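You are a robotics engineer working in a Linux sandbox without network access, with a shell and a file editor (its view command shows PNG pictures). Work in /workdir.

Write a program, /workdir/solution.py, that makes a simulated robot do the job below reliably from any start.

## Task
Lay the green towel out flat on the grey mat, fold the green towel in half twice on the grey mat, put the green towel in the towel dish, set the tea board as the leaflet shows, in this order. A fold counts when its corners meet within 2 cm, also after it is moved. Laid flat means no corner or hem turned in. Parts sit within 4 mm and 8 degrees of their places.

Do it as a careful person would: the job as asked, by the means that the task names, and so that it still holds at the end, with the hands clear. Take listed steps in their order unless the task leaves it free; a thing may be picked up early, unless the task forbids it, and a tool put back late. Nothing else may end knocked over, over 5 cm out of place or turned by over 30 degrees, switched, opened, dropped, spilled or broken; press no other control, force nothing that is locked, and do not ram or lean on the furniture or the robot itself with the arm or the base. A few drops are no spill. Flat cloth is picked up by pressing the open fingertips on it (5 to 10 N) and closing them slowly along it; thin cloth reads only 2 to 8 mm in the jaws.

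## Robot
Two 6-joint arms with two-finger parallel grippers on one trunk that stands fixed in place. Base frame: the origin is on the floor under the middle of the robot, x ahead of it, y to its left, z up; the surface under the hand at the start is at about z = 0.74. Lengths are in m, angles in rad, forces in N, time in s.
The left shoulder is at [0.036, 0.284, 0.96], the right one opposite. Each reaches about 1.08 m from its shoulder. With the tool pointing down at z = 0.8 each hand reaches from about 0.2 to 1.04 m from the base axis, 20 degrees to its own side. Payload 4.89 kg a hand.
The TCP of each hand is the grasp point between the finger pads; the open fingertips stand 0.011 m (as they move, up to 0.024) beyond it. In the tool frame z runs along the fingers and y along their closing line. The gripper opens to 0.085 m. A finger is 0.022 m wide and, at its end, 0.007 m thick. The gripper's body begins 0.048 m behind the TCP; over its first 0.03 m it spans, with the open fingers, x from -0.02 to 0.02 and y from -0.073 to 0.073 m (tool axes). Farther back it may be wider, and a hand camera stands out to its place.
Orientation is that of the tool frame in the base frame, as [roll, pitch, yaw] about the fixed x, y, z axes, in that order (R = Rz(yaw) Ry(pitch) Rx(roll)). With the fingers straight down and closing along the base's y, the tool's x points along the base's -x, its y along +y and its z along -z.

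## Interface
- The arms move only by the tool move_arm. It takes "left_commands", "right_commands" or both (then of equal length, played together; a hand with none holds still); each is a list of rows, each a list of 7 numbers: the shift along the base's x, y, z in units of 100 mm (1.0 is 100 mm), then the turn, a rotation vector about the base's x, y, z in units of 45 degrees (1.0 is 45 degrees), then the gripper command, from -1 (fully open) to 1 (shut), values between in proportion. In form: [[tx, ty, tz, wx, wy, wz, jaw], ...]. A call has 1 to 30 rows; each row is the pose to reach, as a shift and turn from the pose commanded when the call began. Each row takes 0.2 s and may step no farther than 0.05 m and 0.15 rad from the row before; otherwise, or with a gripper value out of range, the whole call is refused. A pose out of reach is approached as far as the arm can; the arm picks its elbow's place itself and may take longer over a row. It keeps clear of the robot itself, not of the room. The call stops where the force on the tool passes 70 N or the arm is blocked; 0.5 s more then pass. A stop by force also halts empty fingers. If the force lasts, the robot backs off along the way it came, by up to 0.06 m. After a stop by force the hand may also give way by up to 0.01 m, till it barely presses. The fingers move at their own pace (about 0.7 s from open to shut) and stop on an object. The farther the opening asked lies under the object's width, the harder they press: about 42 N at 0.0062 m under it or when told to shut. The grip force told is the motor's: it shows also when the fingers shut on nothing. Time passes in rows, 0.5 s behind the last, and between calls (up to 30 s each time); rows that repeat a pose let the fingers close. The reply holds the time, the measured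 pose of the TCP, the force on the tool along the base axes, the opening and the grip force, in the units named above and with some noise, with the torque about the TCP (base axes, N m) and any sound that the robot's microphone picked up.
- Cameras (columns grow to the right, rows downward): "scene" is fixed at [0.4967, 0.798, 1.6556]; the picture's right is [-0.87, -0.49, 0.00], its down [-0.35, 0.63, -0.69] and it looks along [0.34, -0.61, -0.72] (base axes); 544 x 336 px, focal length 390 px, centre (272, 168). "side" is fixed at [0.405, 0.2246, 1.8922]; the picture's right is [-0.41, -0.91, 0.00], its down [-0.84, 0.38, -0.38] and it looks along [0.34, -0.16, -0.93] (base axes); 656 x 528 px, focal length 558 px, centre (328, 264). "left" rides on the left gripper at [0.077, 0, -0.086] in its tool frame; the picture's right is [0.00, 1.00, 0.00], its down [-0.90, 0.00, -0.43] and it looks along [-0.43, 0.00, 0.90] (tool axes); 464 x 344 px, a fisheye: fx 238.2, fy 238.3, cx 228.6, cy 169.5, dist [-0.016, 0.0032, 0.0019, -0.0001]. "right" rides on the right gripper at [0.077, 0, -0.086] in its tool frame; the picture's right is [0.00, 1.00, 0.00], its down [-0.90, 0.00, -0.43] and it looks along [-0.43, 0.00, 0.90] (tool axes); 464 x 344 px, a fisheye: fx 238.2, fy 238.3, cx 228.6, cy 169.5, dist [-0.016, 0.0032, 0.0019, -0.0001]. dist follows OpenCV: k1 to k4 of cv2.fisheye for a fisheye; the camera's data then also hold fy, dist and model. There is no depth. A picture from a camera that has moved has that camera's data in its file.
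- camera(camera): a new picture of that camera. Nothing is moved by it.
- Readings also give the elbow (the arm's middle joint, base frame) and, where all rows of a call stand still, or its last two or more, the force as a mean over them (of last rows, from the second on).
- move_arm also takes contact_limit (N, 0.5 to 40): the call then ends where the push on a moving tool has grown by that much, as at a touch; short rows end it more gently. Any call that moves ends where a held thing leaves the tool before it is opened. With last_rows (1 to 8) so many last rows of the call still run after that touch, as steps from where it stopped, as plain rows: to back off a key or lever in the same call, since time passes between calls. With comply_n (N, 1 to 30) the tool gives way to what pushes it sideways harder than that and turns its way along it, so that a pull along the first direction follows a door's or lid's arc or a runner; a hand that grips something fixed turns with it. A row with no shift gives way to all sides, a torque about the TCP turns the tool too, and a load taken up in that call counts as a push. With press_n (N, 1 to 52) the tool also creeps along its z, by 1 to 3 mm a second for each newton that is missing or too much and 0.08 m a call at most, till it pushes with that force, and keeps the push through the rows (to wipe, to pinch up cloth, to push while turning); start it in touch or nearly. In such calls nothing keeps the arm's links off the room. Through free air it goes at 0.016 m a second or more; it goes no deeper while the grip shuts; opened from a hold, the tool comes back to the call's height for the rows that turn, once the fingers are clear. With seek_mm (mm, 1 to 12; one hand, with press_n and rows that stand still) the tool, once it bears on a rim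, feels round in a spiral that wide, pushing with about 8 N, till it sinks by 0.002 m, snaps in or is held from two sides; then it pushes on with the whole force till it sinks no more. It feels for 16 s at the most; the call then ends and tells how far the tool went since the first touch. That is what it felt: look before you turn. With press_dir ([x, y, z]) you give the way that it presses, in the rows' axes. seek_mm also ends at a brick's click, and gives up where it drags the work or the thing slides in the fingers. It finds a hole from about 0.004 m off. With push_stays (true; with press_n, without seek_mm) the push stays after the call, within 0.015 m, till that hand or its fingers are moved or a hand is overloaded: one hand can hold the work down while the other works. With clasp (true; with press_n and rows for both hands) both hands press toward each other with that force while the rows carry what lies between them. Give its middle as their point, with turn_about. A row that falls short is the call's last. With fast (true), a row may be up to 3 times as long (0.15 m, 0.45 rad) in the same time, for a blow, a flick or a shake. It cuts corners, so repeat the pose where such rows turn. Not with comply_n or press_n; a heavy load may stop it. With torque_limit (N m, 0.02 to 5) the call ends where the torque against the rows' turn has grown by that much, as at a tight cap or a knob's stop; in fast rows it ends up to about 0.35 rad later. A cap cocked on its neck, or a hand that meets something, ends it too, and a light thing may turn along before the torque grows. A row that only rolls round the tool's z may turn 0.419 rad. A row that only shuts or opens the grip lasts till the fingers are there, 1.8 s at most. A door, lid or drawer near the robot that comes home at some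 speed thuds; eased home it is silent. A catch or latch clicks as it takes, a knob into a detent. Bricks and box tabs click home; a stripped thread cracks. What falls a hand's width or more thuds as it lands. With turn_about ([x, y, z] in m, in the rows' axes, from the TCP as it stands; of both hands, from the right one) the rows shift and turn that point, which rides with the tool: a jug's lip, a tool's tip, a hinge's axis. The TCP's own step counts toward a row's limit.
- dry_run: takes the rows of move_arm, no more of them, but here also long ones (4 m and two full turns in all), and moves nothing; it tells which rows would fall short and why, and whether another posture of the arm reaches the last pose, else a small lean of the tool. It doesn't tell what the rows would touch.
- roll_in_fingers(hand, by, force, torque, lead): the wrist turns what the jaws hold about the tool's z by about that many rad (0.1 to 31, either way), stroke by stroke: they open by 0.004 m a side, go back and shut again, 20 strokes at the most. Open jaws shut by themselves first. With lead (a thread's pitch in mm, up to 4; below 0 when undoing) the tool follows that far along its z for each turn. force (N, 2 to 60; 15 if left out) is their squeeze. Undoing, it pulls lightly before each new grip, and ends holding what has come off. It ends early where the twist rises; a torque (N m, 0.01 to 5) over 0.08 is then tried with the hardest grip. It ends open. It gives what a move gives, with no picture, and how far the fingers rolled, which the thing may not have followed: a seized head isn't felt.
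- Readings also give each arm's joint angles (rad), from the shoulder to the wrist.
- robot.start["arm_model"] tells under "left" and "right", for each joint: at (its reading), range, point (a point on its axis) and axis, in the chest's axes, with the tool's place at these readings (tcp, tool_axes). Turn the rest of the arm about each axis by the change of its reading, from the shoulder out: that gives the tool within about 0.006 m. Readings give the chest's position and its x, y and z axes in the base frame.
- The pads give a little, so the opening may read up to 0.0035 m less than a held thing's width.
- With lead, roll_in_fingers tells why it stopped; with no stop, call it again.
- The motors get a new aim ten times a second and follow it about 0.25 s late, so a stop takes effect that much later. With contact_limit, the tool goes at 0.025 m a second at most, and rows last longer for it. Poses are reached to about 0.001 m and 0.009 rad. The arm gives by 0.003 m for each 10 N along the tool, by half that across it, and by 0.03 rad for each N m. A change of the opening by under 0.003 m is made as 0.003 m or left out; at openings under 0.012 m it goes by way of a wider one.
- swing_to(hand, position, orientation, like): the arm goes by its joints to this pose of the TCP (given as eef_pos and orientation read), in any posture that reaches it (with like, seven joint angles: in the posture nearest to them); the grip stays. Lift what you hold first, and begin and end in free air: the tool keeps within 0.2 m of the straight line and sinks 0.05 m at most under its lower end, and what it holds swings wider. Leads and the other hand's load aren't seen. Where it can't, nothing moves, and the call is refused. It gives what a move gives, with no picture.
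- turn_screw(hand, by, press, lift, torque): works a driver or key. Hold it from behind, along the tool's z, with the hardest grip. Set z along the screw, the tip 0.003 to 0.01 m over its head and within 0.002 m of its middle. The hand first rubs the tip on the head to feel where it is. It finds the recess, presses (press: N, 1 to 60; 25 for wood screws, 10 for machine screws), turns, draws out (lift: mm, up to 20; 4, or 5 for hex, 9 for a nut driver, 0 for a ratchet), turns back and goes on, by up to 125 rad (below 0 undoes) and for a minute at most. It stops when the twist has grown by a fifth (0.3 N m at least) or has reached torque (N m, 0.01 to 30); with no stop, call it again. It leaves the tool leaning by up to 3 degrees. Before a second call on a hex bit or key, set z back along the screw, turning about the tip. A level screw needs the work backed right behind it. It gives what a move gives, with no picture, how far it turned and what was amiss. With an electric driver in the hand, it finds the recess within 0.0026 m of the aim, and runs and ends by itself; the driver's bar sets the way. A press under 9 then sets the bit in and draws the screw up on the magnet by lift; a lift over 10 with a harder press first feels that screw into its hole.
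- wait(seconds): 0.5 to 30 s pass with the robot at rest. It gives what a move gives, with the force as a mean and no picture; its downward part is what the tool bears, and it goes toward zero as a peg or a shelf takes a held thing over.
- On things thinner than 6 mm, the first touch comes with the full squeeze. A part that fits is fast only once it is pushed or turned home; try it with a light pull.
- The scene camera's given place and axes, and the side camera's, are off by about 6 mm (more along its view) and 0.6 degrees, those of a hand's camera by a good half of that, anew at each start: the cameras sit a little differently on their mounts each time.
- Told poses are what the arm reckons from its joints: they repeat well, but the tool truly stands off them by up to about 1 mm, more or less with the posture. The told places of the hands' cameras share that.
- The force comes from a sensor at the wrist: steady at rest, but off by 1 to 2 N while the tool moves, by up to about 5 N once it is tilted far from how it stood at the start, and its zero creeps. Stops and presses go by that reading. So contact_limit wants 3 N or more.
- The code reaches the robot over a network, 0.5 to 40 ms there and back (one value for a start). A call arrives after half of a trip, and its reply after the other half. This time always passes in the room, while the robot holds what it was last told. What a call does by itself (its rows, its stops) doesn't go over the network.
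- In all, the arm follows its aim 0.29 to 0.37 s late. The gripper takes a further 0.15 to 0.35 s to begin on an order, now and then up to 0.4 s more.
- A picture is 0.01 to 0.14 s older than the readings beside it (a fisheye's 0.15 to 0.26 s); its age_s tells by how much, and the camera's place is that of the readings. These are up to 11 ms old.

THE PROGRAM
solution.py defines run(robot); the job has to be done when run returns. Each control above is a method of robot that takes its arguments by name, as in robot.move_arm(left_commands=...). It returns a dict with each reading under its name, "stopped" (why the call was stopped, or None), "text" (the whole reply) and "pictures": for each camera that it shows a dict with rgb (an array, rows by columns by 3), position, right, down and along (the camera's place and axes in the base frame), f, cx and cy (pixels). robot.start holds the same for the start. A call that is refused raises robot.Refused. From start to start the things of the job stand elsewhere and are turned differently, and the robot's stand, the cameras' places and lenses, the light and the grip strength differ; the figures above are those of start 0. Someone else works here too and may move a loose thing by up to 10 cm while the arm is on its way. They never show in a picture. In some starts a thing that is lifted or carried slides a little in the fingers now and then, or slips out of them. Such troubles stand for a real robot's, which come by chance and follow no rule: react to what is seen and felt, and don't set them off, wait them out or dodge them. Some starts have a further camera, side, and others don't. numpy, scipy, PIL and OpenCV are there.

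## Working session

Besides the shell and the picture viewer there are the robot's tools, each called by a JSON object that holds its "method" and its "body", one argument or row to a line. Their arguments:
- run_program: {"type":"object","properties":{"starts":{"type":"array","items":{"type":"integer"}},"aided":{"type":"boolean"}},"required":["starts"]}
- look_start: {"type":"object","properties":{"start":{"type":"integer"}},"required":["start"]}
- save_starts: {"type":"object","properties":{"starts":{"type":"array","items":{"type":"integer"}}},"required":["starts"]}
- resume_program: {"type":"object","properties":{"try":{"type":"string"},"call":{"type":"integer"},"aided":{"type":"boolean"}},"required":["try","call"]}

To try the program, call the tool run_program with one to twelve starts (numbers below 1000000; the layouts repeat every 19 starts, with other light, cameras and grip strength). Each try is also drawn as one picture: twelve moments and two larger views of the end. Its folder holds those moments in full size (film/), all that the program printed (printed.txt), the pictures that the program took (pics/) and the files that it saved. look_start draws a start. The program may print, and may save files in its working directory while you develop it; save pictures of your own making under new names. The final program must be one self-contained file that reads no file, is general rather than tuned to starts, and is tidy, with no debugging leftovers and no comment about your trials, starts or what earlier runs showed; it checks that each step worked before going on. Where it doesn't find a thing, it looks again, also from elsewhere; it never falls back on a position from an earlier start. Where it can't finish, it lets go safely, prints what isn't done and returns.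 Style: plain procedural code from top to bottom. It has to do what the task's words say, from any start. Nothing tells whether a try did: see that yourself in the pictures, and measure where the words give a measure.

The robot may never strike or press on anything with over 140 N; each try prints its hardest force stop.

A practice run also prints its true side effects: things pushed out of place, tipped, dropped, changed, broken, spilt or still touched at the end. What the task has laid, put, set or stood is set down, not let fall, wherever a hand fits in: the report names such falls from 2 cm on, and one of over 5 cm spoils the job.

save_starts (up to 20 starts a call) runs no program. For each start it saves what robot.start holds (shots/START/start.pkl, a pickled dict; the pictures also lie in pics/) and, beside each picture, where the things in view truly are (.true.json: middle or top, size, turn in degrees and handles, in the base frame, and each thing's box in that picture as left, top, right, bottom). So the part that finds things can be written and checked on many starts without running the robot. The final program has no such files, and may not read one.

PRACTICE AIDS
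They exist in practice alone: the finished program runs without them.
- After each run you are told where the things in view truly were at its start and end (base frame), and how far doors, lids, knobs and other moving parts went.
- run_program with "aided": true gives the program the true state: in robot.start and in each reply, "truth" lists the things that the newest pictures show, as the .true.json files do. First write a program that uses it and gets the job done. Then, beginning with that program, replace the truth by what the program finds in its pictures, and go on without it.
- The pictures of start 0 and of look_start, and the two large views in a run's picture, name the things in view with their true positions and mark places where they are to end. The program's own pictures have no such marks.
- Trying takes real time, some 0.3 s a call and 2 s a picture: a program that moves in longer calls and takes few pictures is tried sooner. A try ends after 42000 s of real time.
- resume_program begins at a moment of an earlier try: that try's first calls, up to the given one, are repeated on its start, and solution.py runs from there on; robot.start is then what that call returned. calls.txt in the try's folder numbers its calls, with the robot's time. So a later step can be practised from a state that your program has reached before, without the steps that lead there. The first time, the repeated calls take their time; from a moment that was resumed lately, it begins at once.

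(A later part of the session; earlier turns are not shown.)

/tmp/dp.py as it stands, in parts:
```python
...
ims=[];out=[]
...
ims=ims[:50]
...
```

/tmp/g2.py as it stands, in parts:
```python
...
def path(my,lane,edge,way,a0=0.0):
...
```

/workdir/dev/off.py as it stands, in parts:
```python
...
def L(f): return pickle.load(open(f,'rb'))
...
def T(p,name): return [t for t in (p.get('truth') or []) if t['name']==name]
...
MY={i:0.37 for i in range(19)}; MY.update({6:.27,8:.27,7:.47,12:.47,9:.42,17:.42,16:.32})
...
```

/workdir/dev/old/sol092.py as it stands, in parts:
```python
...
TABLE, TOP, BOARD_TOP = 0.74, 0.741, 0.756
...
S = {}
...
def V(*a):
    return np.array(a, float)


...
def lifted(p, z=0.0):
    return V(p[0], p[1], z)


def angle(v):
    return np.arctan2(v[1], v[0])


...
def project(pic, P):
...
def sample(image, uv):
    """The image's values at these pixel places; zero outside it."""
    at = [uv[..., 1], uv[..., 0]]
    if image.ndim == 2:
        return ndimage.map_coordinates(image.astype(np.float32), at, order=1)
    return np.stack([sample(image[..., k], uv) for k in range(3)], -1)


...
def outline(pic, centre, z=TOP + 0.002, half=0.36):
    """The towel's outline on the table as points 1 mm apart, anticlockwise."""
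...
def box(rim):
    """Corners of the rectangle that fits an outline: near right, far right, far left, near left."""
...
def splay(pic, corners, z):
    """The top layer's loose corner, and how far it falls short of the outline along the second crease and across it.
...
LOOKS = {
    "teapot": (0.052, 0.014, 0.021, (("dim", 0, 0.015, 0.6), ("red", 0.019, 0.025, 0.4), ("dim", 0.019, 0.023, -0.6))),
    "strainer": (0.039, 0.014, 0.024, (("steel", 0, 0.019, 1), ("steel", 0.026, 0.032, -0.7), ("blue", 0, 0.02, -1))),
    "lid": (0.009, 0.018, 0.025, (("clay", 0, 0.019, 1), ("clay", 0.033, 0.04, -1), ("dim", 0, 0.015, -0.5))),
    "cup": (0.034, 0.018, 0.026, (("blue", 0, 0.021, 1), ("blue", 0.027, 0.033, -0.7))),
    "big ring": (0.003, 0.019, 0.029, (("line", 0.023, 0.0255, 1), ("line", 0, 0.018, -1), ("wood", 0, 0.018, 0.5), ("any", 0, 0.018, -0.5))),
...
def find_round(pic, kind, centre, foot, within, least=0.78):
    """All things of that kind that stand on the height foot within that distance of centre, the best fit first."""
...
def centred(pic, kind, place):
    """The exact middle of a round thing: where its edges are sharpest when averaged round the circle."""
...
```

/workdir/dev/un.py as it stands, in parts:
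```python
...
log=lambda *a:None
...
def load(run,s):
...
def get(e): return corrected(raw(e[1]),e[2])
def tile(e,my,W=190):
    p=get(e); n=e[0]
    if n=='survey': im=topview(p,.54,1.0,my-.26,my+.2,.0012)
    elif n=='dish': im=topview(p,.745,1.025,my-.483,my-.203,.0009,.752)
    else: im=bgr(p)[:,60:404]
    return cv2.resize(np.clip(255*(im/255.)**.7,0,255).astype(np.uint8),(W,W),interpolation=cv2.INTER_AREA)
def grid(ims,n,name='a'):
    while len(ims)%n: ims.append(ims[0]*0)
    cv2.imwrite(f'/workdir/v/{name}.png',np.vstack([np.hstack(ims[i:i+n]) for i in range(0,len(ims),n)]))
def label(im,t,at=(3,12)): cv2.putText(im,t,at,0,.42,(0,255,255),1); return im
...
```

{"method": "run_program", "body": {
  "starts": [179,180,181,182,183,184,185,186,187,188,189,190]
}}

```text
start 179: the program ran to its end; ended at 725 s after 359 calls; force stops 0; side effects: none; picture: runs/092_start179/film.png
truly, at the start (base frame, m): green towel middle [0.936, -0.315, 0.76], its own corners [[0.974, -0.25, 0.741], [1.013, -0.382, 0.741], [0.925, -0.318, 0.785], [0.909, -0.203, 0.742]], 25% lying open; grey mat top [0.81, 0.27, 0.741], turned -90.0 degrees; towel dish top [0.885, -0.073, 0.744], turned -90.0 degrees; tea board middle [0.652, -0.04, 0.75], turned 97.0 degrees; clay teapot middle [0.702, -0.227, 0.766], turned -98.0 degrees; tea strainer middle [0.684, -0.373, 0.759], turned -75.0 degrees; teapot lid middle [0.79, -0.361, 0.756], turned -102.0 degrees; tasting cup middle [0.613, -0.197, 0.757], turned 180.0 degrees; tasting cup middle [0.611, -0.284, 0.757], turned 61.0 degrees; tasting cup middle [0.617, -0.378, 0.757], turned -81.0 degrees; leaflet middle [0.57, -0.546, 0.873], turned 0.0 degrees; brown sugar jar middle [0.605, -0.705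, 0.807], turned 0.0 degrees
truly, at the end (base frame, m): green towel middle [0.882, -0.077, 0.75], its own corners [[0.816, -0.004, 0.752], [0.815, 0.005, 0.747], [0.809, 0.004, 0.75], [0.81, -0.006, 0.751]], 25% lying open; grey mat top [0.81, 0.27, 0.741], turned -90.0 degrees; towel dish top [0.885, -0.073, 0.744], turned -90.0 degrees; tea board middle [0.652, -0.04, 0.75], turned 98.0 degrees; clay teapot middle [0.616, -0.043, 0.782], turned 98.0 degrees; tea strainer middle [0.615, -0.043, 0.797], turned -76.0 degrees; teapot lid middle [0.615, -0.044, 0.826], turned -102.0 degrees; tasting cup middle [0.685, 0.027, 0.773], turned -180.0 degrees; tasting cup middle [0.693, -0.035, 0.773], turned 61.0 degrees; tasting cup middle [0.7, -0.096, 0.773], turned -81.0 degrees; towel dish middle [0.885, -0.073, 0.75], turned -90.0 degrees; leaflet middle [1.177, -0.18, 0.873], turned -97.0 degrees
set_part, attempt 1: the teapot has been moved
set_part, attempt 2: the teapot does not sit in its place
The towel lies folded in its dish and the tea board is set.

start 180: the program ran to its end; ended at 653 s after 327 calls; force stops 0; side effects: none; picture: runs/092_start180/film.png
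truly, at the start (base frame, m): green towel middle [0.942, -0.167, 0.76], its own corners [[0.982, -0.095, 0.741], [1.015, -0.229, 0.741], [0.896, -0.156, 0.774], [0.918, -0.053, 0.741]], 31% lying open; grey mat top [0.81, 0.42, 0.741], turned -90.0 degrees; towel dish top [0.885, 0.077, 0.744], turned -90.0 degrees; tea board middle [0.673, 0.078, 0.75], turned -86.0 degrees; clay teapot middle [0.71, -0.089, 0.766], turned -94.0 degrees; tea strainer middle [0.78, -0.117, 0.759], turned -93.0 degrees; teapot lid middle [0.772, -0.206, 0.756], turned -91.0 degrees; tasting cup middle [0.613, -0.057, 0.757], turned -89.0 degrees; tasting cup middle [0.621, -0.156, 0.757], turned -79.0 degrees; tasting cup middle [0.632, -0.249, 0.757], turned -26.0 degrees; leaflet middle [0.57, -0.397, 0.873], turned 0.0 degrees; brown sugar jar middle [0.605, -0.555, 0.807], turned 0.0 degrees
truly, at the end (base frame, m): green towel middle [0.887, 0.076, 0.749], its own corners [[0.819, 0.154, 0.754], [0.815, 0.153, 0.749], [0.816, 0.156, 0.747], [0.82, 0.156, 0.745]], 25% lying open; grey mat top [0.81, 0.42, 0.741], turned -90.0 degrees; towel dish top [0.885, 0.075, 0.744], turned -90.0 degrees; tea board middle [0.673, 0.078, 0.75], turned -86.0 degrees; clay teapot middle [0.709, 0.08, 0.782], turned -86.0 degrees; tea strainer middle [0.708, 0.081, 0.797], turned -91.0 degrees; teapot lid middle [0.707, 0.081, 0.826], turned -91.0 degrees; tasting cup middle [0.626, 0.136, 0.773], turned -90.0 degrees; tasting cup middle [0.631, 0.074, 0.773], turned -42.0 degrees; tasting cup middle [0.635, 0.013, 0.773], turned -11.0 degrees; towel dish middle [0.885, 0.075, 0.75], turned -90.0 degrees; leaflet middle [1.17, -0.008, 0.873], turned -83.0 degrees
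The towel lies folded in its dish and the tea board is set.

start 181: the program ran to its end; ended at 4533 s after 2245 calls; force stops 0; side effects: none; picture: runs/092_start181/film.png
truly, at the start (base frame, m): green towel middle [0.951, -0.22, 0.761], its own corners [[0.994, -0.16, 0.757], [1.011, -0.278, 0.741], [0.875, -0.204, 0.746], [0.921, -0.126, 0.741]], 22% lying open; grey mat top [0.81, 0.37, 0.741], turned -90.0 degrees; towel dish top [0.885, 0.027, 0.744], turned -90.0 degrees; tea board middle [0.676, 0.023, 0.75], turned -94.0 degrees; clay teapot middle [0.73, -0.165, 0.766], turned -84.0 degrees; tea strainer middle [0.711, -0.274, 0.759], turned -11.0 degrees; teapot lid middle [0.777, -0.262, 0.756], turned 84.0 degrees; tasting cup middle [0.642, -0.123, 0.757], turned -104.0 degrees; tasting cup middle [0.603, -0.197, 0.757], turned 97.0 degrees; tasting cup middle [0.634, -0.263, 0.757], turned -91.0 degrees; leaflet middle [0.57, -0.446, 0.873], turned 0.0 degrees; brown sugar jar middle [0.605, -0.605, 0.807], turned 0.0 degrees; syrup stand middle [0.77, -0.65, 0.764], turned 0.0 degrees; pump collar middle [0.495, -0.63, 0.755], turned 0.0 degrees; honey jar middle [0.935, -0.605, 0.807], turned 0.0 degrees
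truly, at the end (base frame, m): green towel middle [0.884, 0.045, 0.749], its own corners [[0.841, 0.112, 0.778], [0.85, 0.121, 0.772], [0.843, 0.12, 0.777], [0.841, 0.119, 0.779]], 25% lying open; grey mat top [0.81, 0.37, 0.741], turned -90.0 degrees; towel dish top [0.884, 0.021, 0.744], turned -91.0 degrees; tea board middle [0.676, 0.023, 0.75], turned -94.0 degrees; clay teapot middle [0.713, 0.02, 0.782], turned -94.0 degrees; tea strainer middle [0.713, 0.021, 0.797], turned 26.0 degrees; teapot lid middle [0.713, 0.02, 0.826], turned 84.0 degrees; tasting cup middle [0.639, 0.089, 0.773], turned -105.0 degrees; tasting cup middle [0.635, 0.027, 0.773], turned 97.0 degrees; tasting cup middle [0.631, -0.035, 0.773], turned -90.0 degrees; towel dish middle [0.884, 0.021, 0.75], turned -91.0 degrees
put_towel_away, attempt 1: the corners of the folded towel do not meet
put_towel_away, attempt 2: the loose corners of the folded towel do not meet
put_towel_away, attempt 3: the loose corners of the folded towel do not meet
put_towel_away, attempt 4: the corners of the folded towel do not meet
put_towel_away, attempt 5: the towel does not lie flat on the mat
put_towel_away, attempt 6: the towel does not lie flat on the mat
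put_towel_away, attempt 7: both free corners were pinched at once
put_towel_away, attempt 8: the towel does not lie flat on the mat
put_towel_away, attempt 9: the towel does not lie flat on the mat
put_towel_away, attempt 10: the corners of the folded towel do not meet
put_towel_away, attempt 11: the corners of the folded towel do not meet
The towel lies folded in its dish and the tea board is set.

start 182: the program ran to its end; ended at 699 s after 355 calls; force stops 0; side effects: none; picture: runs/092_start182/film.png
truly, at the start (base frame, m): green towel middle [0.939, -0.206, 0.759], its own corners [[0.977, -0.138, 0.741], [1.004, -0.267, 0.741], [0.918, -0.182, 0.778], [0.899, -0.109, 0.741]], 24% lying open; grey mat top [0.81, 0.37, 0.741], turned -90.0 degrees; towel dish top [0.885, 0.027, 0.744], turned -90.0 degrees; tea board middle [0.679, 0.022, 0.75], turned -91.0 degrees; clay teapot middle [0.704, -0.154, 0.766], turned 91.0 degrees; tea strainer middle [0.732, -0.251, 0.759], turned 156.0 degrees; teapot lid middle [0.807, -0.272, 0.756], turned -81.0 degrees; tasting cup middle [0.618, -0.109, 0.757], turned -95.0 degrees; tasting cup middle [0.605, -0.182, 0.757], turned 79.0 degrees; tasting cup middle [0.62, -0.256, 0.757], turned 82.0 degrees; leaflet middle [0.57, -0.447, 0.873], turned 0.0 degrees; brown sugar jar middle [0.605, -0.605, 0.807], turned 0.0 degrees
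truly, at the end (base frame, m): green towel middle [0.886, 0.036, 0.749], its own corners [[0.822, 0.115, 0.753], [0.821, 0.121, 0.751], [0.819, 0.122, 0.748], [0.825, 0.123, 0.747]], 25% lying open; grey mat top [0.81, 0.37, 0.741], turned -90.0 degrees; towel dish top [0.885, 0.026, 0.744], turned -90.0 degrees; tea board middle [0.679, 0.022, 0.75], turned -91.0 degrees; clay teapot middle [0.713, 0.021, 0.782], turned -91.0 degrees; tea strainer middle [0.713, 0.02, 0.797], turned 157.0 degrees; teapot lid middle [0.713, 0.02, 0.826], turned -80.0 degrees; tasting cup middle [0.638, 0.083, 0.773], turned -95.0 degrees; tasting cup middle [0.637, 0.022, 0.773], turned 80.0 degrees; tasting cup middle [0.635, -0.04, 0.773], turned 82.0 degrees; towel dish middle [0.885, 0.026, 0.75], turned -90.0 degrees; leaflet middle [1.156, -0.078, 0.873], turned -80.0 degrees
set_part, attempt 1: the teapot has been moved
set_part, attempt 2: the teapot does not sit in its place
The towel lies folded in its dish and the tea board is set.

start 183: the program ran to its end; ended at 1091 s after 539 calls; force stops 0; side effects: none; picture: runs/092_start183/film.png
truly, at the start (base frame, m): green towel middle [0.932, -0.106, 0.761], its own corners [[0.981, -0.043, 0.741], [1.011, -0.173, 0.743], [0.91, -0.126, 0.792], [0.903, 0.003, 0.742]], 30% lying open; grey mat top [0.81, 0.47, 0.741], turned -90.0 degrees; towel dish top [0.885, 0.127, 0.744], turned -90.0 degrees; tea board middle [0.666, 0.113, 0.75], turned -93.0 degrees; clay teapot middle [0.733, -0.051, 0.766], turned -96.0 degrees; tea strainer middle [0.716, -0.174, 0.759], turned 15.0 degrees; teapot lid middle [0.794, -0.188, 0.756], turned -88.0 degrees; tasting cup middle [0.625, -0.02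, 0.757], turned 85.0 degrees; tasting cup middle [0.649, -0.096, 0.757], turned -89.0 degrees; tasting cup middle [0.629, -0.174, 0.757], turned -87.0 degrees; leaflet middle [0.571, -0.339, 0.873], turned 1.0 degrees; brown sugar jar middle [0.605, -0.505, 0.807], turned 0.0 degrees; pump collar middle [0.495, -0.53, 0.755], turned 0.0 degrees; syrup stand middle [0.77, -0.55, 0.764], turned 0.0 degrees; pump plunger middle [0.548, -0.655, 0.785], turned 0.0 degrees; pump barrel middle [0.436, -0.655, 0.814], turned 0.0 degrees
truly, at the end (base frame, m): green towel middle [0.889, 0.123, 0.75], its own corners [[0.822, 0.2, 0.753], [0.824, 0.211, 0.75], [0.823, 0.211, 0.746], [0.829, 0.205, 0.745]], 25% lying open; grey mat top [0.81, 0.47, 0.741], turned -90.0 degrees; towel dish top [0.885, 0.126, 0.744], turned -90.0 degrees; tea board middle [0.666, 0.113, 0.75], turned -93.0 degrees; clay teapot middle [0.701, 0.11, 0.782], turned -94.0 degrees; tea strainer middle [0.702, 0.11, 0.797], turned 16.0 degrees; teapot lid middle [0.702, 0.109, 0.826], turned -88.0 degrees; tasting cup middle [0.628, 0.175, 0.773], turned 84.0 degrees; tasting cup middle [0.624, 0.115, 0.773], turned -81.0 degrees; tasting cup middle [0.62, 0.054, 0.773], turned -87.0 degrees; towel dish middle [0.885, 0.126, 0.75], turned -90.0 degrees
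put_towel_away, attempt 1: the layers of the folded towel have shifted
The towel lies folded in its dish and the tea board is set.

start 184: the program ran to its end; ended at 761 s after 370 calls; force stops 0; side effects: none; picture: runs/092_start184/film.png
truly, at the start (base frame, m): green towel middle [0.919, -0.218, 0.76], its own corners [[0.963, -0.148, 0.741], [0.989, -0.276, 0.741], [0.889, -0.207, 0.781], [0.885, -0.114, 0.741]], 26% lying open; grey mat top [0.81, 0.37, 0.741], turned -90.0 degrees; towel dish top [0.885, 0.027, 0.744], turned -90.0 degrees; tea board middle [0.661, 0.048, 0.75], turned -90.0 degrees; clay teapot middle [0.718, -0.145, 0.766], turned -89.0 degrees; tea strainer middle [0.703, -0.285, 0.759], turned 113.0 degrees; teapot lid middle [0.796, -0.277, 0.756], turned -92.0 degrees; tasting cup middle [0.638, -0.139, 0.757], turned -81.0 degrees; tasting cup middle [0.641, -0.209, 0.757], turned -88.0 degrees; tasting cup middle [0.635, -0.282, 0.757], turned 4.0 degrees; leaflet middle [0.57, -0.447, 0.873], turned 0.0 degrees; brown sugar jar middle [0.605, -0.605, 0.807], turned 0.0 degrees; syrup stand middle [0.77, -0.65, 0.764], turned 0.0 degrees; honey jar middle [0.935, -0.605, 0.807], turned 0.0 degrees
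truly, at the end (base frame, m): green towel middle [0.892, 0.048, 0.749], its own corners [[0.848, 0.126, 0.767], [0.844, 0.127, 0.764], [0.845, 0.129, 0.763], [0.855, 0.129, 0.759]], 26% lying open; grey mat top [0.81, 0.37, 0.741], turned -90.0 degrees; towel dish top [0.886, 0.031, 0.744], turned -91.0 degrees; tea board middle [0.661, 0.048, 0.75], turned -90.0 degrees; clay teapot middle [0.699, 0.047, 0.782], turned -90.0 degrees; tea strainer middle [0.7, 0.047, 0.797], turned 110.0 degrees; teapot lid middle [0.701, 0.047, 0.826], turned -95.0 degrees; tasting cup middle [0.62, 0.11, 0.773], turned -81.0 degrees; tasting cup middle [0.62, 0.048, 0.773], turned -64.0 degrees; tasting cup middle [0.621, -0.015, 0.773], turned 42.0 degrees; towel dish middle [0.886, 0.031, 0.75], turned -91.0 degrees; leaflet middle [1.149, -0.094, 0.873], turned -90.0 degrees
set_part, attempt 1: the lid did not go into its place
The towel lies folded in its dish and the tea board is set.

start 185: the program ran to its end; ended at 672 s after 325 calls; force stops 0; side effects: none; picture: runs/092_start185/film.png
truly, at the start (base frame, m): green towel middle [0.929, -0.216, 0.761], its own corners [[0.987, -0.157, 0.741], [1.016, -0.286, 0.741], [0.912, -0.205, 0.788], [0.885, -0.114, 0.741]], 26% lying open; grey mat top [0.81, 0.37, 0.741], turned -90.0 degrees; towel dish top [0.885, 0.027, 0.744], turned -90.0 degrees; tea board middle [0.675, 0.047, 0.75], turned -90.0 degrees; clay teapot middle [0.729, -0.132, 0.766], turned -97.0 degrees; tea strainer middle [0.72, -0.251, 0.759], turned 19.0 degrees; teapot lid middle [0.786, -0.284, 0.756], turned -87.0 degrees; tasting cup middle [0.613, -0.095, 0.757], turned 24.0 degrees; tasting cup middle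 [0.618, -0.188, 0.757], turned -99.0 degrees; tasting cup middle [0.624, -0.257, 0.757], turned -91.0 degrees; leaflet middle [0.57, -0.447, 0.873], turned 0.0 degrees; brown sugar jar middle [0.605, -0.605, 0.807], turned 0.0 degrees
truly, at the end (base frame, m): green towel middle [0.887, 0.04, 0.748], its own corners [[0.825, 0.114, 0.754], [0.821, 0.121, 0.75], [0.822, 0.124, 0.749], [0.831, 0.124, 0.746]], 26% lying open; grey mat top [0.81, 0.37, 0.741], turned -90.0 degrees; towel dish top [0.885, 0.027, 0.744], turned -90.0 degrees; tea board middle [0.675, 0.047, 0.75], turned -90.0 degrees; clay teapot middle [0.711, 0.046, 0.782], turned -89.0 degrees; tea strainer middle [0.711, 0.046, 0.797], turned 15.0 degrees; teapot lid middle [0.711, 0.045, 0.826], turned -86.0 degrees; tasting cup middle [0.632, 0.108, 0.773], turned 25.0 degrees; tasting cup middle [0.633, 0.046, 0.773], turned -62.0 degrees; tasting cup middle [0.634, -0.015, 0.773], turned -91.0 degrees; towel dish middle [0.885, 0.027, 0.75], turned -90.0 degrees; leaflet middle [1.176, -0.02, 0.873], turned -92.0 degrees
The towel lies folded in its dish and the tea board is set.

start 186: the program ran to its end; ended at 689 s after 337 calls; force stops 0; side effects: none; picture: runs/092_start186/film.png
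truly, at the start (base frame, m): green towel middle [0.943, -0.213, 0.761], its own corners [[0.976, -0.14, 0.741], [1.004, -0.274, 0.741], [0.925, -0.265, 0.759], [0.908, -0.093, 0.741]], 32% lying open; grey mat top [0.81, 0.37, 0.741], turned -90.0 degrees; towel dish top [0.885, 0.027, 0.744], turned -90.0 degrees; tea board middle [0.674, 0.031, 0.75], turned -87.0 degrees; clay teapot middle [0.72, -0.148, 0.766], turned -86.0 degrees; tea strainer middle [0.739, -0.268, 0.759], turned -2.0 degrees; teapot lid middle [0.797, -0.265, 0.756], turned -90.0 degrees; tasting cup middle [0.639, -0.119, 0.757], turned -160.0 degrees; tasting cup middle [0.635, -0.188, 0.757], turned -90.0 degrees; tasting cup middle [0.656, -0.261, 0.757], turned 176.0 degrees; leaflet middle [0.57, -0.447, 0.873], turned 0.0 degrees; towel dish middle [0.885, 0.027, 0.75], turned -90.0 degrees; brown sugar jar middle [0.605, -0.605, 0.807], turned 0.0 degrees
truly, at the end (base frame, m): green towel middle [0.894, 0.035, 0.752], its own corners [[0.982, -0.05, 0.752], [0.817, 0.121, 0.748], [0.816, 0.124, 0.746], [0.821, 0.124, 0.745]], 28% lying open; grey mat top [0.81, 0.37, 0.741], turned -90.0 degrees; towel dish top [0.885, 0.027, 0.744], turned -90.0 degrees; tea board middle [0.674, 0.031, 0.75], turned -87.0 degrees; clay teapot middle [0.71, 0.031, 0.782], turned -87.0 degrees; tea strainer middle [0.709, 0.033, 0.797], turned 55.0 degrees; teapot lid middle [0.71, 0.033, 0.826], turned -91.0 degrees; tasting cup middle [0.629, 0.091, 0.773], turned -160.0 degrees; tasting cup middle [0.632, 0.029, 0.773], turned -60.0 degrees; tasting cup middle [0.634, -0.033, 0.773], turned 176.0 degrees; towel dish middle [0.885, 0.027, 0.75], turned -90.0 degrees
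The towel lies folded in its dish and the tea board is set.

start 187: the program ran to its end; ended at 649 s after 318 calls; force stops 0; side effects: none; picture: runs/092_start187/film.png
truly, at the start (base frame, m): green towel middle [0.944, -0.289, 0.76], its own corners [[0.99, -0.205, 0.741], [1.004, -0.342, 0.744], [0.908, -0.291, 0.789], [0.9, -0.187, 0.741]], 29% lying open; grey mat top [0.81, 0.32, 0.741], turned -90.0 degrees; towel dish top [0.885, -0.023, 0.744], turned -90.0 degrees; tea board middle [0.688, 0.002, 0.75], turned -93.0 degrees; clay teapot middle [0.716, -0.183, 0.766], turned -94.0 degrees; tea strainer middle [0.699, -0.32, 0.759], turned -74.0 degrees; teapot lid middle [0.81, -0.329, 0.756], turned -80.0 degrees; tasting cup middle [0.637, -0.153, 0.757], turned -106.0 degrees; tasting cup middle [0.618, -0.231, 0.757], turned 135.0 degrees; tasting cup middle [0.626, -0.334, 0.757], turned -95.0 degrees; leaflet middle [0.57, -0.497, 0.873], turned 0.0 degrees; towel dish middle [0.885, -0.023, 0.75], turned -90.0 degrees; brown sugar jar middle [0.605, -0.655, 0.807], turned 0.0 degrees
truly, at the end (base frame, m): green towel middle [0.889, -0.017, 0.749], its own corners [[0.832, 0.071, 0.752], [0.831, 0.071, 0.751], [0.831, 0.074, 0.75], [0.838, 0.072, 0.746]], 25% lying open; grey mat top [0.81, 0.32, 0.741], turned -90.0 degrees; towel dish top [0.885, -0.023, 0.744], turned -90.0 degrees; tea board middle [0.688, 0.002, 0.75], turned -93.0 degrees; clay teapot middle [0.724, 0.0, 0.782], turned -93.0 degrees; tea strainer middle [0.725, 0.0, 0.797], turned -74.0 degrees; teapot lid middle [0.725, -0.001, 0.826], turned -80.0 degrees; tasting cup middle [0.65, 0.067, 0.773], turned -107.0 degrees; tasting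 cup middle [0.647, 0.003, 0.773], turned 134.0 degrees; tasting cup middle [0.643, -0.057, 0.773], turned -80.0 degrees; towel dish middle [0.885, -0.023, 0.75], turned -90.0 degrees; leaflet middle [1.162, -0.103, 0.873], turned -80.0 degrees
set_part, attempt 1: the cup has been moved
The towel lies folded in its dish and the tea board is set.

start 188: the program ran to its end; ended at 1707 s after 809 calls; force stops 0; side effects: none; picture: runs/092_start188/film.png
truly, at the start (base frame, m): green towel middle [0.95, -0.163, 0.761], its own corners [[0.982, -0.097, 0.741], [1.016, -0.218, 0.741], [0.928, -0.16, 0.787], [0.908, -0.069, 0.741]], 25% lying open; grey mat top [0.81, 0.42, 0.741], turned -90.0 degrees; towel dish top [0.885, 0.077, 0.744], turned -90.0 degrees; tea board middle [0.666, 0.088, 0.75], turned 103.0 degrees; clay teapot middle [0.715, -0.099, 0.766], turned -86.0 degrees; tea strainer middle [0.709, -0.228, 0.759], turned -94.0 degrees; teapot lid middle [0.779, -0.194, 0.756], turned -94.0 degrees; tasting cup middle [0.625, -0.068, 0.757], turned -83.0 degrees; tasting cup middle [0.637, -0.159, 0.757], turned -106.0 degrees; tasting cup middle [0.576, -0.243, 0.757], turned 130.0 degrees; leaflet middle [0.57, -0.397, 0.873], turned 0.0 degrees; brown sugar jar middle [0.605, -0.555, 0.807], turned 0.0 degrees; towel dish middle [0.885, 0.077, 0.75], turned -90.0 degrees
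truly, at the end (base frame, m): green towel middle [0.883, 0.072, 0.75], its own corners [[0.814, 0.14, 0.754], [0.816, 0.153, 0.751], [0.806, 0.154, 0.752], [0.809, 0.142, 0.753]], 26% lying open; grey mat top [0.81, 0.42, 0.741], turned -90.0 degrees; towel dish top [0.884, 0.073, 0.744], turned -91.0 degrees; tea board middle [0.666, 0.088, 0.75], turned 103.0 degrees; clay teapot middle [0.631, 0.083, 0.782], turned 102.0 degrees; tea strainer middle [0.631, 0.082, 0.797], turned -90.0 degrees; teapot lid middle [0.631, 0.081, 0.826], turned -89.0 degrees; tasting cup middle [0.694, 0.16, 0.773], turned -78.0 degrees; tasting cup middle [0.708, 0.098, 0.773], turned -91.0 degrees; tasting cup middle [0.721, 0.039, 0.773], turned 11.0 degrees; towel dish middle [0.884, 0.073, 0.75], turned -91.0 degrees
put_towel_away, attempt 1: the corners of the folded towel do not meet
put_towel_away, attempt 2: the corners of the folded towel do not meet
set_part, attempt 1: the lid did not go into its place
The towel lies folded in its dish and the tea board is set.

start 189: the program ran to its end; ended at 689 s after 349 calls; force stops 0; side effects: none; picture: runs/092_start189/film.png
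truly, at the start (base frame, m): green towel middle [0.938, -0.21, 0.76], its own corners [[0.989, -0.148, 0.741], [1.013, -0.276, 0.742], [0.92, -0.191, 0.781], [0.906, -0.122, 0.741]], 24% lying open; grey mat top [0.81, 0.37, 0.741], turned -90.0 degrees; towel dish top [0.885, 0.027, 0.744], turned -90.0 degrees; tea board middle [0.672, 0.031, 0.75], turned -83.0 degrees; clay teapot middle [0.728, -0.164, 0.766], turned -91.0 degrees; tea strainer middle [0.717, -0.29, 0.759], turned 177.0 degrees; teapot lid middle [0.778, -0.267, 0.756], turned -91.0 degrees; tasting cup middle [0.627, -0.115, 0.757], turned -95.0 degrees; tasting cup middle [0.644, -0.187, 0.757], turned -72.0 degrees; tasting cup middle [0.645, -0.272, 0.757], turned -88.0 degrees; leaflet middle [0.57, -0.447, 0.873], turned 0.0 degrees; brown sugar jar middle [0.605, -0.605, 0.807], turned 0.0 degrees; pump collar middle [0.495, -0.63, 0.755], turned 0.0 degrees; syrup stand middle [0.77, -0.65, 0.764], turned 0.0 degrees; honey jar middle [0.935, -0.605, 0.807], turned 0.0 degrees; towel dish middle [0.885, 0.027, 0.75], turned -90.0 degrees
truly, at the end (base frame, m): green towel middle [0.889, 0.037, 0.749], its own corners [[0.829, 0.116, 0.757], [0.832, 0.125, 0.748], [0.827, 0.125, 0.75], [0.824, 0.117, 0.749]], 26% lying open; grey mat top [0.81, 0.37, 0.741], turned -90.0 degrees; towel dish top [0.885, 0.026, 0.744], turned -90.0 degrees; tea board middle [0.672, 0.031, 0.75], turned -83.0 degrees; clay teapot middle [0.708, 0.035, 0.782], turned -84.0 degrees; tea strainer middle [0.708, 0.036, 0.797], turned -153.0 degrees; teapot lid middle [0.708, 0.035, 0.826], turned -92.0 degrees; tasting cup middle [0.624, 0.088, 0.773], turned -95.0 degrees; tasting cup middle [0.631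, 0.027, 0.773], turned -43.0 degrees; tasting cup middle [0.637, -0.035, 0.773], turned -72.0 degrees; towel dish middle [0.885, 0.026, 0.75], turned -90.0 degrees; leaflet middle [1.153, -0.084, 0.873], turned -87.0 degrees
The towel lies folded in its dish and the tea board is set.

start 190: the program ran to its end; ended at 752 s after 376 calls; force stops 0; side effects: none; picture: runs/092_start190/film.png
truly, at the start (base frame, m): green towel middle [0.973, -0.197, 0.758], its own corners [[0.983, -0.15, 0.741], [1.053, -0.249, 0.766], [0.984, -0.303, 0.741], [0.864, -0.089, 0.741]], 32% lying open; grey mat top [0.81, 0.37, 0.741], turned -90.0 degrees; towel dish top [0.885, 0.027, 0.744], turned -90.0 degrees; tea board middle [0.643, 0.024, 0.75], turned 92.0 degrees; clay teapot middle [0.761, -0.162, 0.766], turned -94.0 degrees; tea strainer middle [0.716, -0.289, 0.759], turned -172.0 degrees; teapot lid middle [0.779, -0.257, 0.756], turned -94.0 degrees; tasting cup middle [0.653, -0.111, 0.757], turned 87.0 degrees; tasting cup middle [0.642, -0.185, 0.757], turned -84.0 degrees; tasting cup middle [0.64, -0.26, 0.757], turned -64.0 degrees; leaflet middle [0.57, -0.447, 0.873], turned 0.0 degrees; brown sugar jar middle [0.605, -0.605, 0.807], turned 0.0 degrees
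truly, at the end (base frame, m): green towel middle [0.877, 0.025, 0.75], its own corners [[0.815, 0.108, 0.745], [0.813, 0.103, 0.754], [0.807, 0.104, 0.748], [0.805, 0.104, 0.746]], 26% lying open; grey mat top [0.81, 0.37, 0.741], turned -90.0 degrees; towel dish top [0.885, 0.024, 0.744], turned -91.0 degrees; tea board middle [0.644, 0.024, 0.75], turned 92.0 degrees; clay teapot middle [0.607, 0.024, 0.782], turned 92.0 degrees; tea strainer middle [0.608, 0.024, 0.797], turned -166.0 degrees; teapot lid middle [0.609, 0.023, 0.826], turned -94.0 degrees; tasting cup middle [0.685, 0.088, 0.773], turned 87.0 degrees; tasting cup middle [0.686, 0.027, 0.773], turned -91.0 degrees; tasting cup middle [0.688, -0.036, 0.773], turned -58.0 degrees; towel dish middle [0.885, 0.024, 0.75], turned -91.0 degrees; leaflet middle [1.139, 0.0, 0.873], turned -90.0 degrees
set_part, attempt 1: the teapot has been moved
set_part, attempt 2: the teapot does not sit in its place
The towel lies folded in its dish and the tea board is set.
```

```bash
cd /workdir; ls runs/092_start186/pics | grep png | sort -n | awk -F_ '$1>180 && $1<240' | tr '\n' ' '; cat > /tmp/w4.py <<'E'
exec(open('/workdir/dev/un.py').read()); exec(open('/workdir/dev/old/sol092.py').read())
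run=sys.argv[1]; ims=[]
for s in map(int,sys.argv[2:]):
    my=MY[s%19]; A=load(run,s); a=[x for x in A if any(e[0]=='dish' for e in x)][-1]; row=[]
    for e in a:
        if e[0]=='dish': c=box(outline(get(e),V(.885,my-.343,0),TOP+.008,.2)); row.append(label(tile(e,my,310),str(s)))
        if e[0]=='cornerdish':
            r=splay(get(e),c,TOP+.007); row.append(label(tile(e,my,310),'%.0f %.0f'%(r[1]*1000,r[2]*1000) if r else '-'))
    row=row[:4]; row+=[row[0]*0]*(4-len(row))
    e=A[-1][-1]; row.append(tile(('dish',)+e[1:],my,310)); ims+=row
grid(ims,5)
E
rm -f v/a.png; python3 /tmp/w4.py 092 186 181 184 182 187
```

```text
203_left.png 205_left.png 208_left.png 231_left.png 234_left.png 
```

View /workdir/v/a.png

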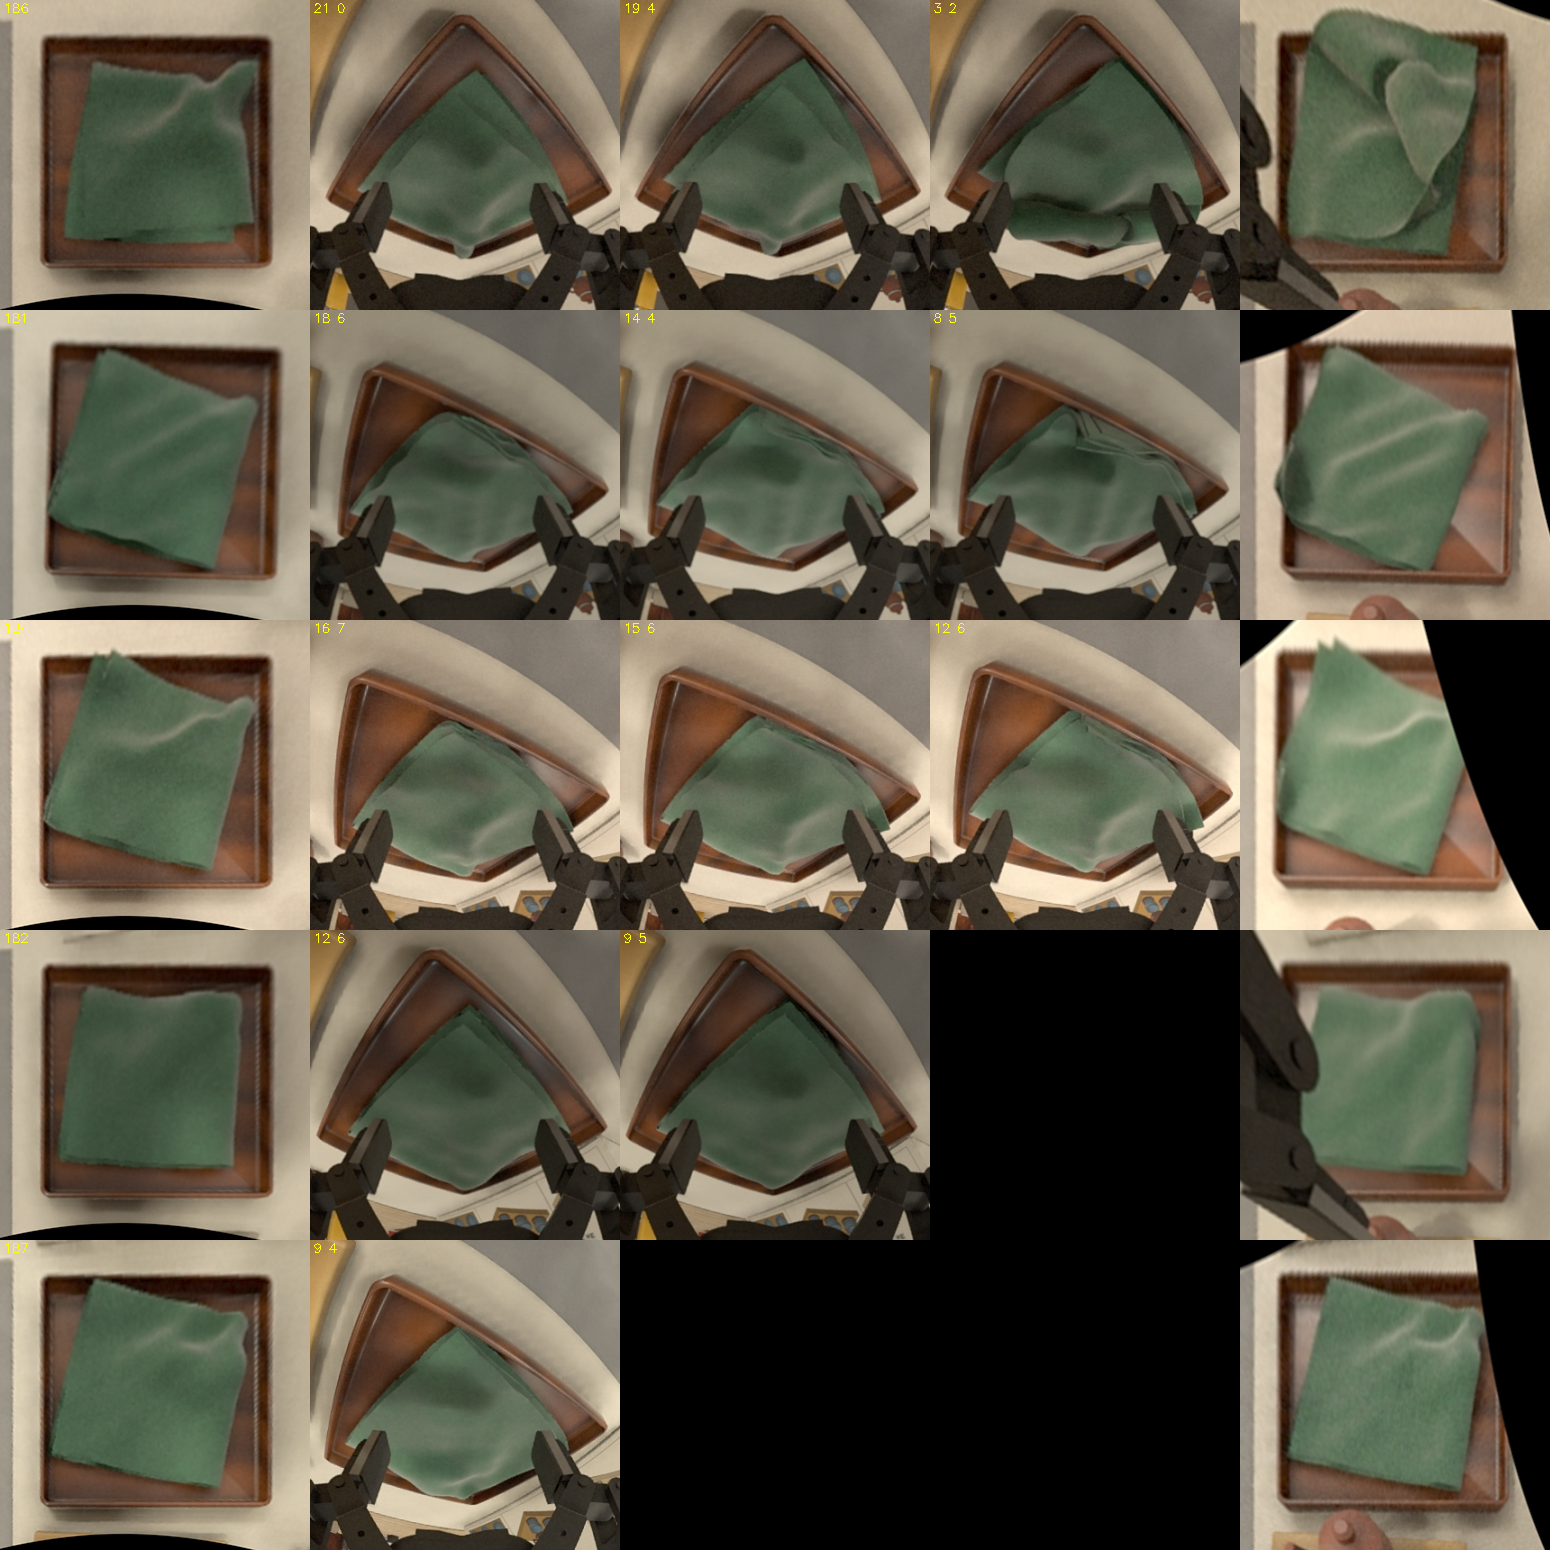

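```bash
cd /workdir; sed -n '205,212p;244,256p' runs/092_start186/calls.txt | cut -c1-170; ls runs/092_start186/film; cat > /tmp/w5.py <<'E'
exec(open('/workdir/dev/un.py').read()); exec(open('/workdir/dev/old/sol092.py').read())
D=[]
for d in sorted(glob.glob('/workdir/runs/09[02]_*')):
    run,s=d[14:17],int(d.split('start')[1]); my=MY[s%19]
    for k,a in enumerate(load(run,s)):
        c=None
        for i,e in enumerate(a):
            try:
                if e[0]=='survey': last=e
                if e[0]=='dish': c=box(outline(get(e),V(.885,my-.343,0),TOP+.008,.2))
                if e[0]=='cornermat' and c is None: c=box(outline(get(last),V(.81,my,0)))
                if e[0][:6]=='corner' or e[0]=='dish': D.append((f'{s}:{k+1}',e,c,a[i-1][0]==e[0]))
            except Exception as x: print(s,k,x)
pickle.dump(D,open('/tmp/w5.pk','wb')); print(len(D))
E
python3 /tmp/w5.py; python3 - <<'E'
exec(open('/workdir/dev/un.py').read())
for f in sorted(glob.glob('/workdir/runs/091_start163/k*.pkl'))[9:36]:
    p=L(f); print(f.split('/')[-1][:-4],[t['centre'][:2] for t in T(p,'tea board')+T(p,'clay teapot')])
E
grep "lowered\|grip" runs/091_start163/log.txt | cut -c1-50,130-220 | head -12
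```

```text
205 432.4 s move_arm
206 433.9 s move_arm
207 435.0 s move_arm
208 437.9 s move_arm
209 437.9 s camera
210 441.8 s move_arm
211 444.2 s move_arm
212 444.3 s camera
244 507.1 s move_arm
245 507.1 s camera
246 508.7 s move_arm
247 511.4 s move_arm
248 513.1 s move_arm
249 519.2 s move_arm
250 520.7 s move_arm
251 525.8 s move_arm
252 527.0 s move_arm
253 529.1 s move_arm
254 530.6 s move_arm
255 532.7 s move_arm
256 532.7 s camera
00_0s.png
01_26s.png
02_63s.png
03_86s.png
04_114s.png
05_151s.png
06_214s.png
07_273s.png
08_345s.png
09_427s.png
10_597s.png
11_689s.png
133
k010_right_dish [[0.679, 0.022], [0.704, -0.154]]
k011_right_tea [[0.679, 0.022], [0.704, -0.154]]
k012_right_close_teapot [[0.679, 0.022], [0.704, -0.154]]
k013_right_close_teapot [[0.679, 0.022], [0.704, -0.154]]
k014_right_tea [[0.679, 0.022], [0.704, -0.154]]
k015_right_close_teapot [[0.679, 0.022], [0.704, -0.154]]
k016_right_close_big_ring [[0.679, 0.022], [0.704, -0.154]]
k017_right_close_teapot [[0.679, 0.022], [0.704, -0.154]]
k018_right_hover_teapot [[0.679, 0.022], [0.704, -0.154]]
k019_right_close_teapot [[0.68, 0.022], [0.717, 0.023]]
k020_right_tea [[0.68, 0.022], [0.717, 0.023]]
k021_right_close_teapot [[0.68, 0.022], [0.717, 0.023]]
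k022_right_close_teapot [[0.68, 0.022], [0.717, 0.023]]
k023_right_hover_teapot [[0.68, 0.022], [0.717, 0.023]]
k024_right_close_teapot [[0.68, 0.022], [0.718, 0.018]]
k025_right_tea [[0.68, 0.022], [0.718, 0.018]]
k026_right_close_teapot [[0.68, 0.022], [0.718, 0.018]]
k027_right_close_teapot [[0.68, 0.022], [0.718, 0.018]]
k028_right_hover_teapot [[0.68, 0.022], [0.718, 0.018]]
k029_right_close_teapot [[0.682, 0.021], [0.716, 0.018]]
k030_right_tea [[0.682, 0.021], [0.716, 0.018]]
k031_right_close_teapot [[0.682, 0.021], [0.716, 0.018]]
k032_right_close_strainer [[0.682, 0.021], [0.716, 0.018]]
k033_right_hover_strainer [[0.682, 0.021], [0.716, 0.018]]
k034_right_close_strainer [[0.682, 0.021], [0.716, 0.018]]
k035_right_after [[0.682, 0.021], [0.716, 0.018]]
k036_right_tea [[0.682, 0.021], [0.716, 0.018]]
   grip teapot yaw 1.56 -> 4.66 lean 0.0 room 0.01
gripped t=75.7 wall=81  | l [0.5102, 0.5195, 1.120w=0.0584
   lowered high 0.0004 force [0.7 0.2 0.5] torque 
   grip teapot yaw 1.56 -> 1.56 lean 0.0 room 0.01
gripped t=115.9 wall=127  | l [0.5102, 0.5192, 1.1] w=0.0584
   lowered high 0.0003 force [-0.6 -0.3  1. ] torq
   grip teapot yaw 1.56 -> 1.55 lean 0.0 room 0.01
gripped t=151.8 wall=167  | l [0.5101, 0.5192, 1.1 w=0.0584
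   lowered high 0.0003 force [0.1 0.4 1.1] torque 
   grip strainer yaw 5.20 -> 5.20 lean 0.4 room 0.
gripped t=184.7 wall=204  | l [0.5102, 0.5192, 1.1 w=0.0403
   lowered high 0.0006 force [ 0.2 -0.1  0.2] torq
```

```bash
cd /workdir; cat > /tmp/w6.py <<'E'
exec(open('/workdir/dev/un.py').read()); exec(open('/workdir/dev/old/sol092.py').read())
S.update(front=.5,side=-1)
for s,c in((184,V(.698,.048,0)),(188,V(.631,.081,0))):
    A=load('092',s); E=[e for a in A for e in a]; i=max(k for k,e in enumerate(E) if e[0]=='cornerdish')
    for e in E[i+1:]:
        p=get(e)
        if np.linalg.norm((p['position']-c)[:2])<.012:
            for k,z in(('big ring',.756),('teapot',.756),('strainer',.7785),('lid',.81)):
                if abs(p['position'][2]-z-LOOKS[k][0]-.235)<.006:
                    f=find_round(p,k,c,z,.012)
                    if f: print(s,os.path.basename(e[1]),k,(centred(p,k,f[0])[:2]*1000).round(1),round(angle(p['right']),2))
E
python3 /tmp/w6.py; cat > /tmp/w7.py <<'E'
exec(open('/workdir/dev/un.py').read()); exec(open('/workdir/dev/old/sol092.py').read())
D=L('/tmp/w5.pk'); R=[]
def inner(pic,corners,z):
    t=np.linspace(0.2,0.8,91)
    pts=lifted(corners[3],z)+t[:,None,None]*(corners[2]-corners[3])+t[:,None]*(corners[0]-corners[3])
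    return sample(pic['rgb'],project(pic,pts))
for n,e,c,again in D:
    p=get(e); im=inner(p,c,TOP+.007); g=ndimage.gaussian_gradient_magnitude(np.log(im.sum(-1)+10),1.5)
    R.append((np.percentile(g,99),n,e[0],again,im))
R.sort(key=lambda r:-r[0]); ims=[]
for kind in('corner','dish'):
    Q=[r for r in R if r[2].startswith(kind)]; print(kind,len(Q),[round(r[0],3) for r in Q[::6]])
    for r in Q[:10]: ims.append(label(cv2.resize((255*(r[4][...,::-1]/255)**.7).astype(np.uint8),(156,156)),'%s %.3f'%(r[1],r[0])))
grid(ims,10)
E
rm -f v/a.png; python3 /tmp/w7.py
```

```text
184 261_right.png big ring [698.1  47.2] -0.03
184 277_right.png teapot [699.5  47.5] -0.02
184 282_right.png teapot [699.9  48.1] 3.12
184 298_right.png strainer [700.   47.8] 3.12
184 302_right.png strainer [700.2  47.9] -2.65
184 337_right.png strainer [701.   47.2] -2.65
184 357_right.png lid [700.5  47.7] -2.64
188 722_right.png big ring [631.9  81.1] 0.26
188 737_right.png teapot [632.3  82.4] 0.25
188 741_right.png teapot [631.6  82.8] -2.91
188 757_right.png strainer [631.1  83.9] -2.91
188 761_right.png strainer [631.   83.8] -2.52
188 795_right.png strainer [631.7  84.1] -2.52
188 814_right.png lid [629.7  84. ] -2.52
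corner 98 [np.float32(0.137), np.float32(0.075), np.float32(0.07), np.float32(0.061), np.float32(0.057), np.float32(0.055), np.float32(0.054), np.float32(0.052), np.float32(0.049), np.float32(0.047), np.float32(0.046), np.float32(0.044), np.float32(0.042), np.float32(0.04), np.float32(0.038), np.float32(0.034), np.float32(0.03)]
dish 35 [np.float32(0.091), np.float32(0.056), np.float32(0.043), np.float32(0.034), np.float32(0.028), np.float32(0.023)]
```

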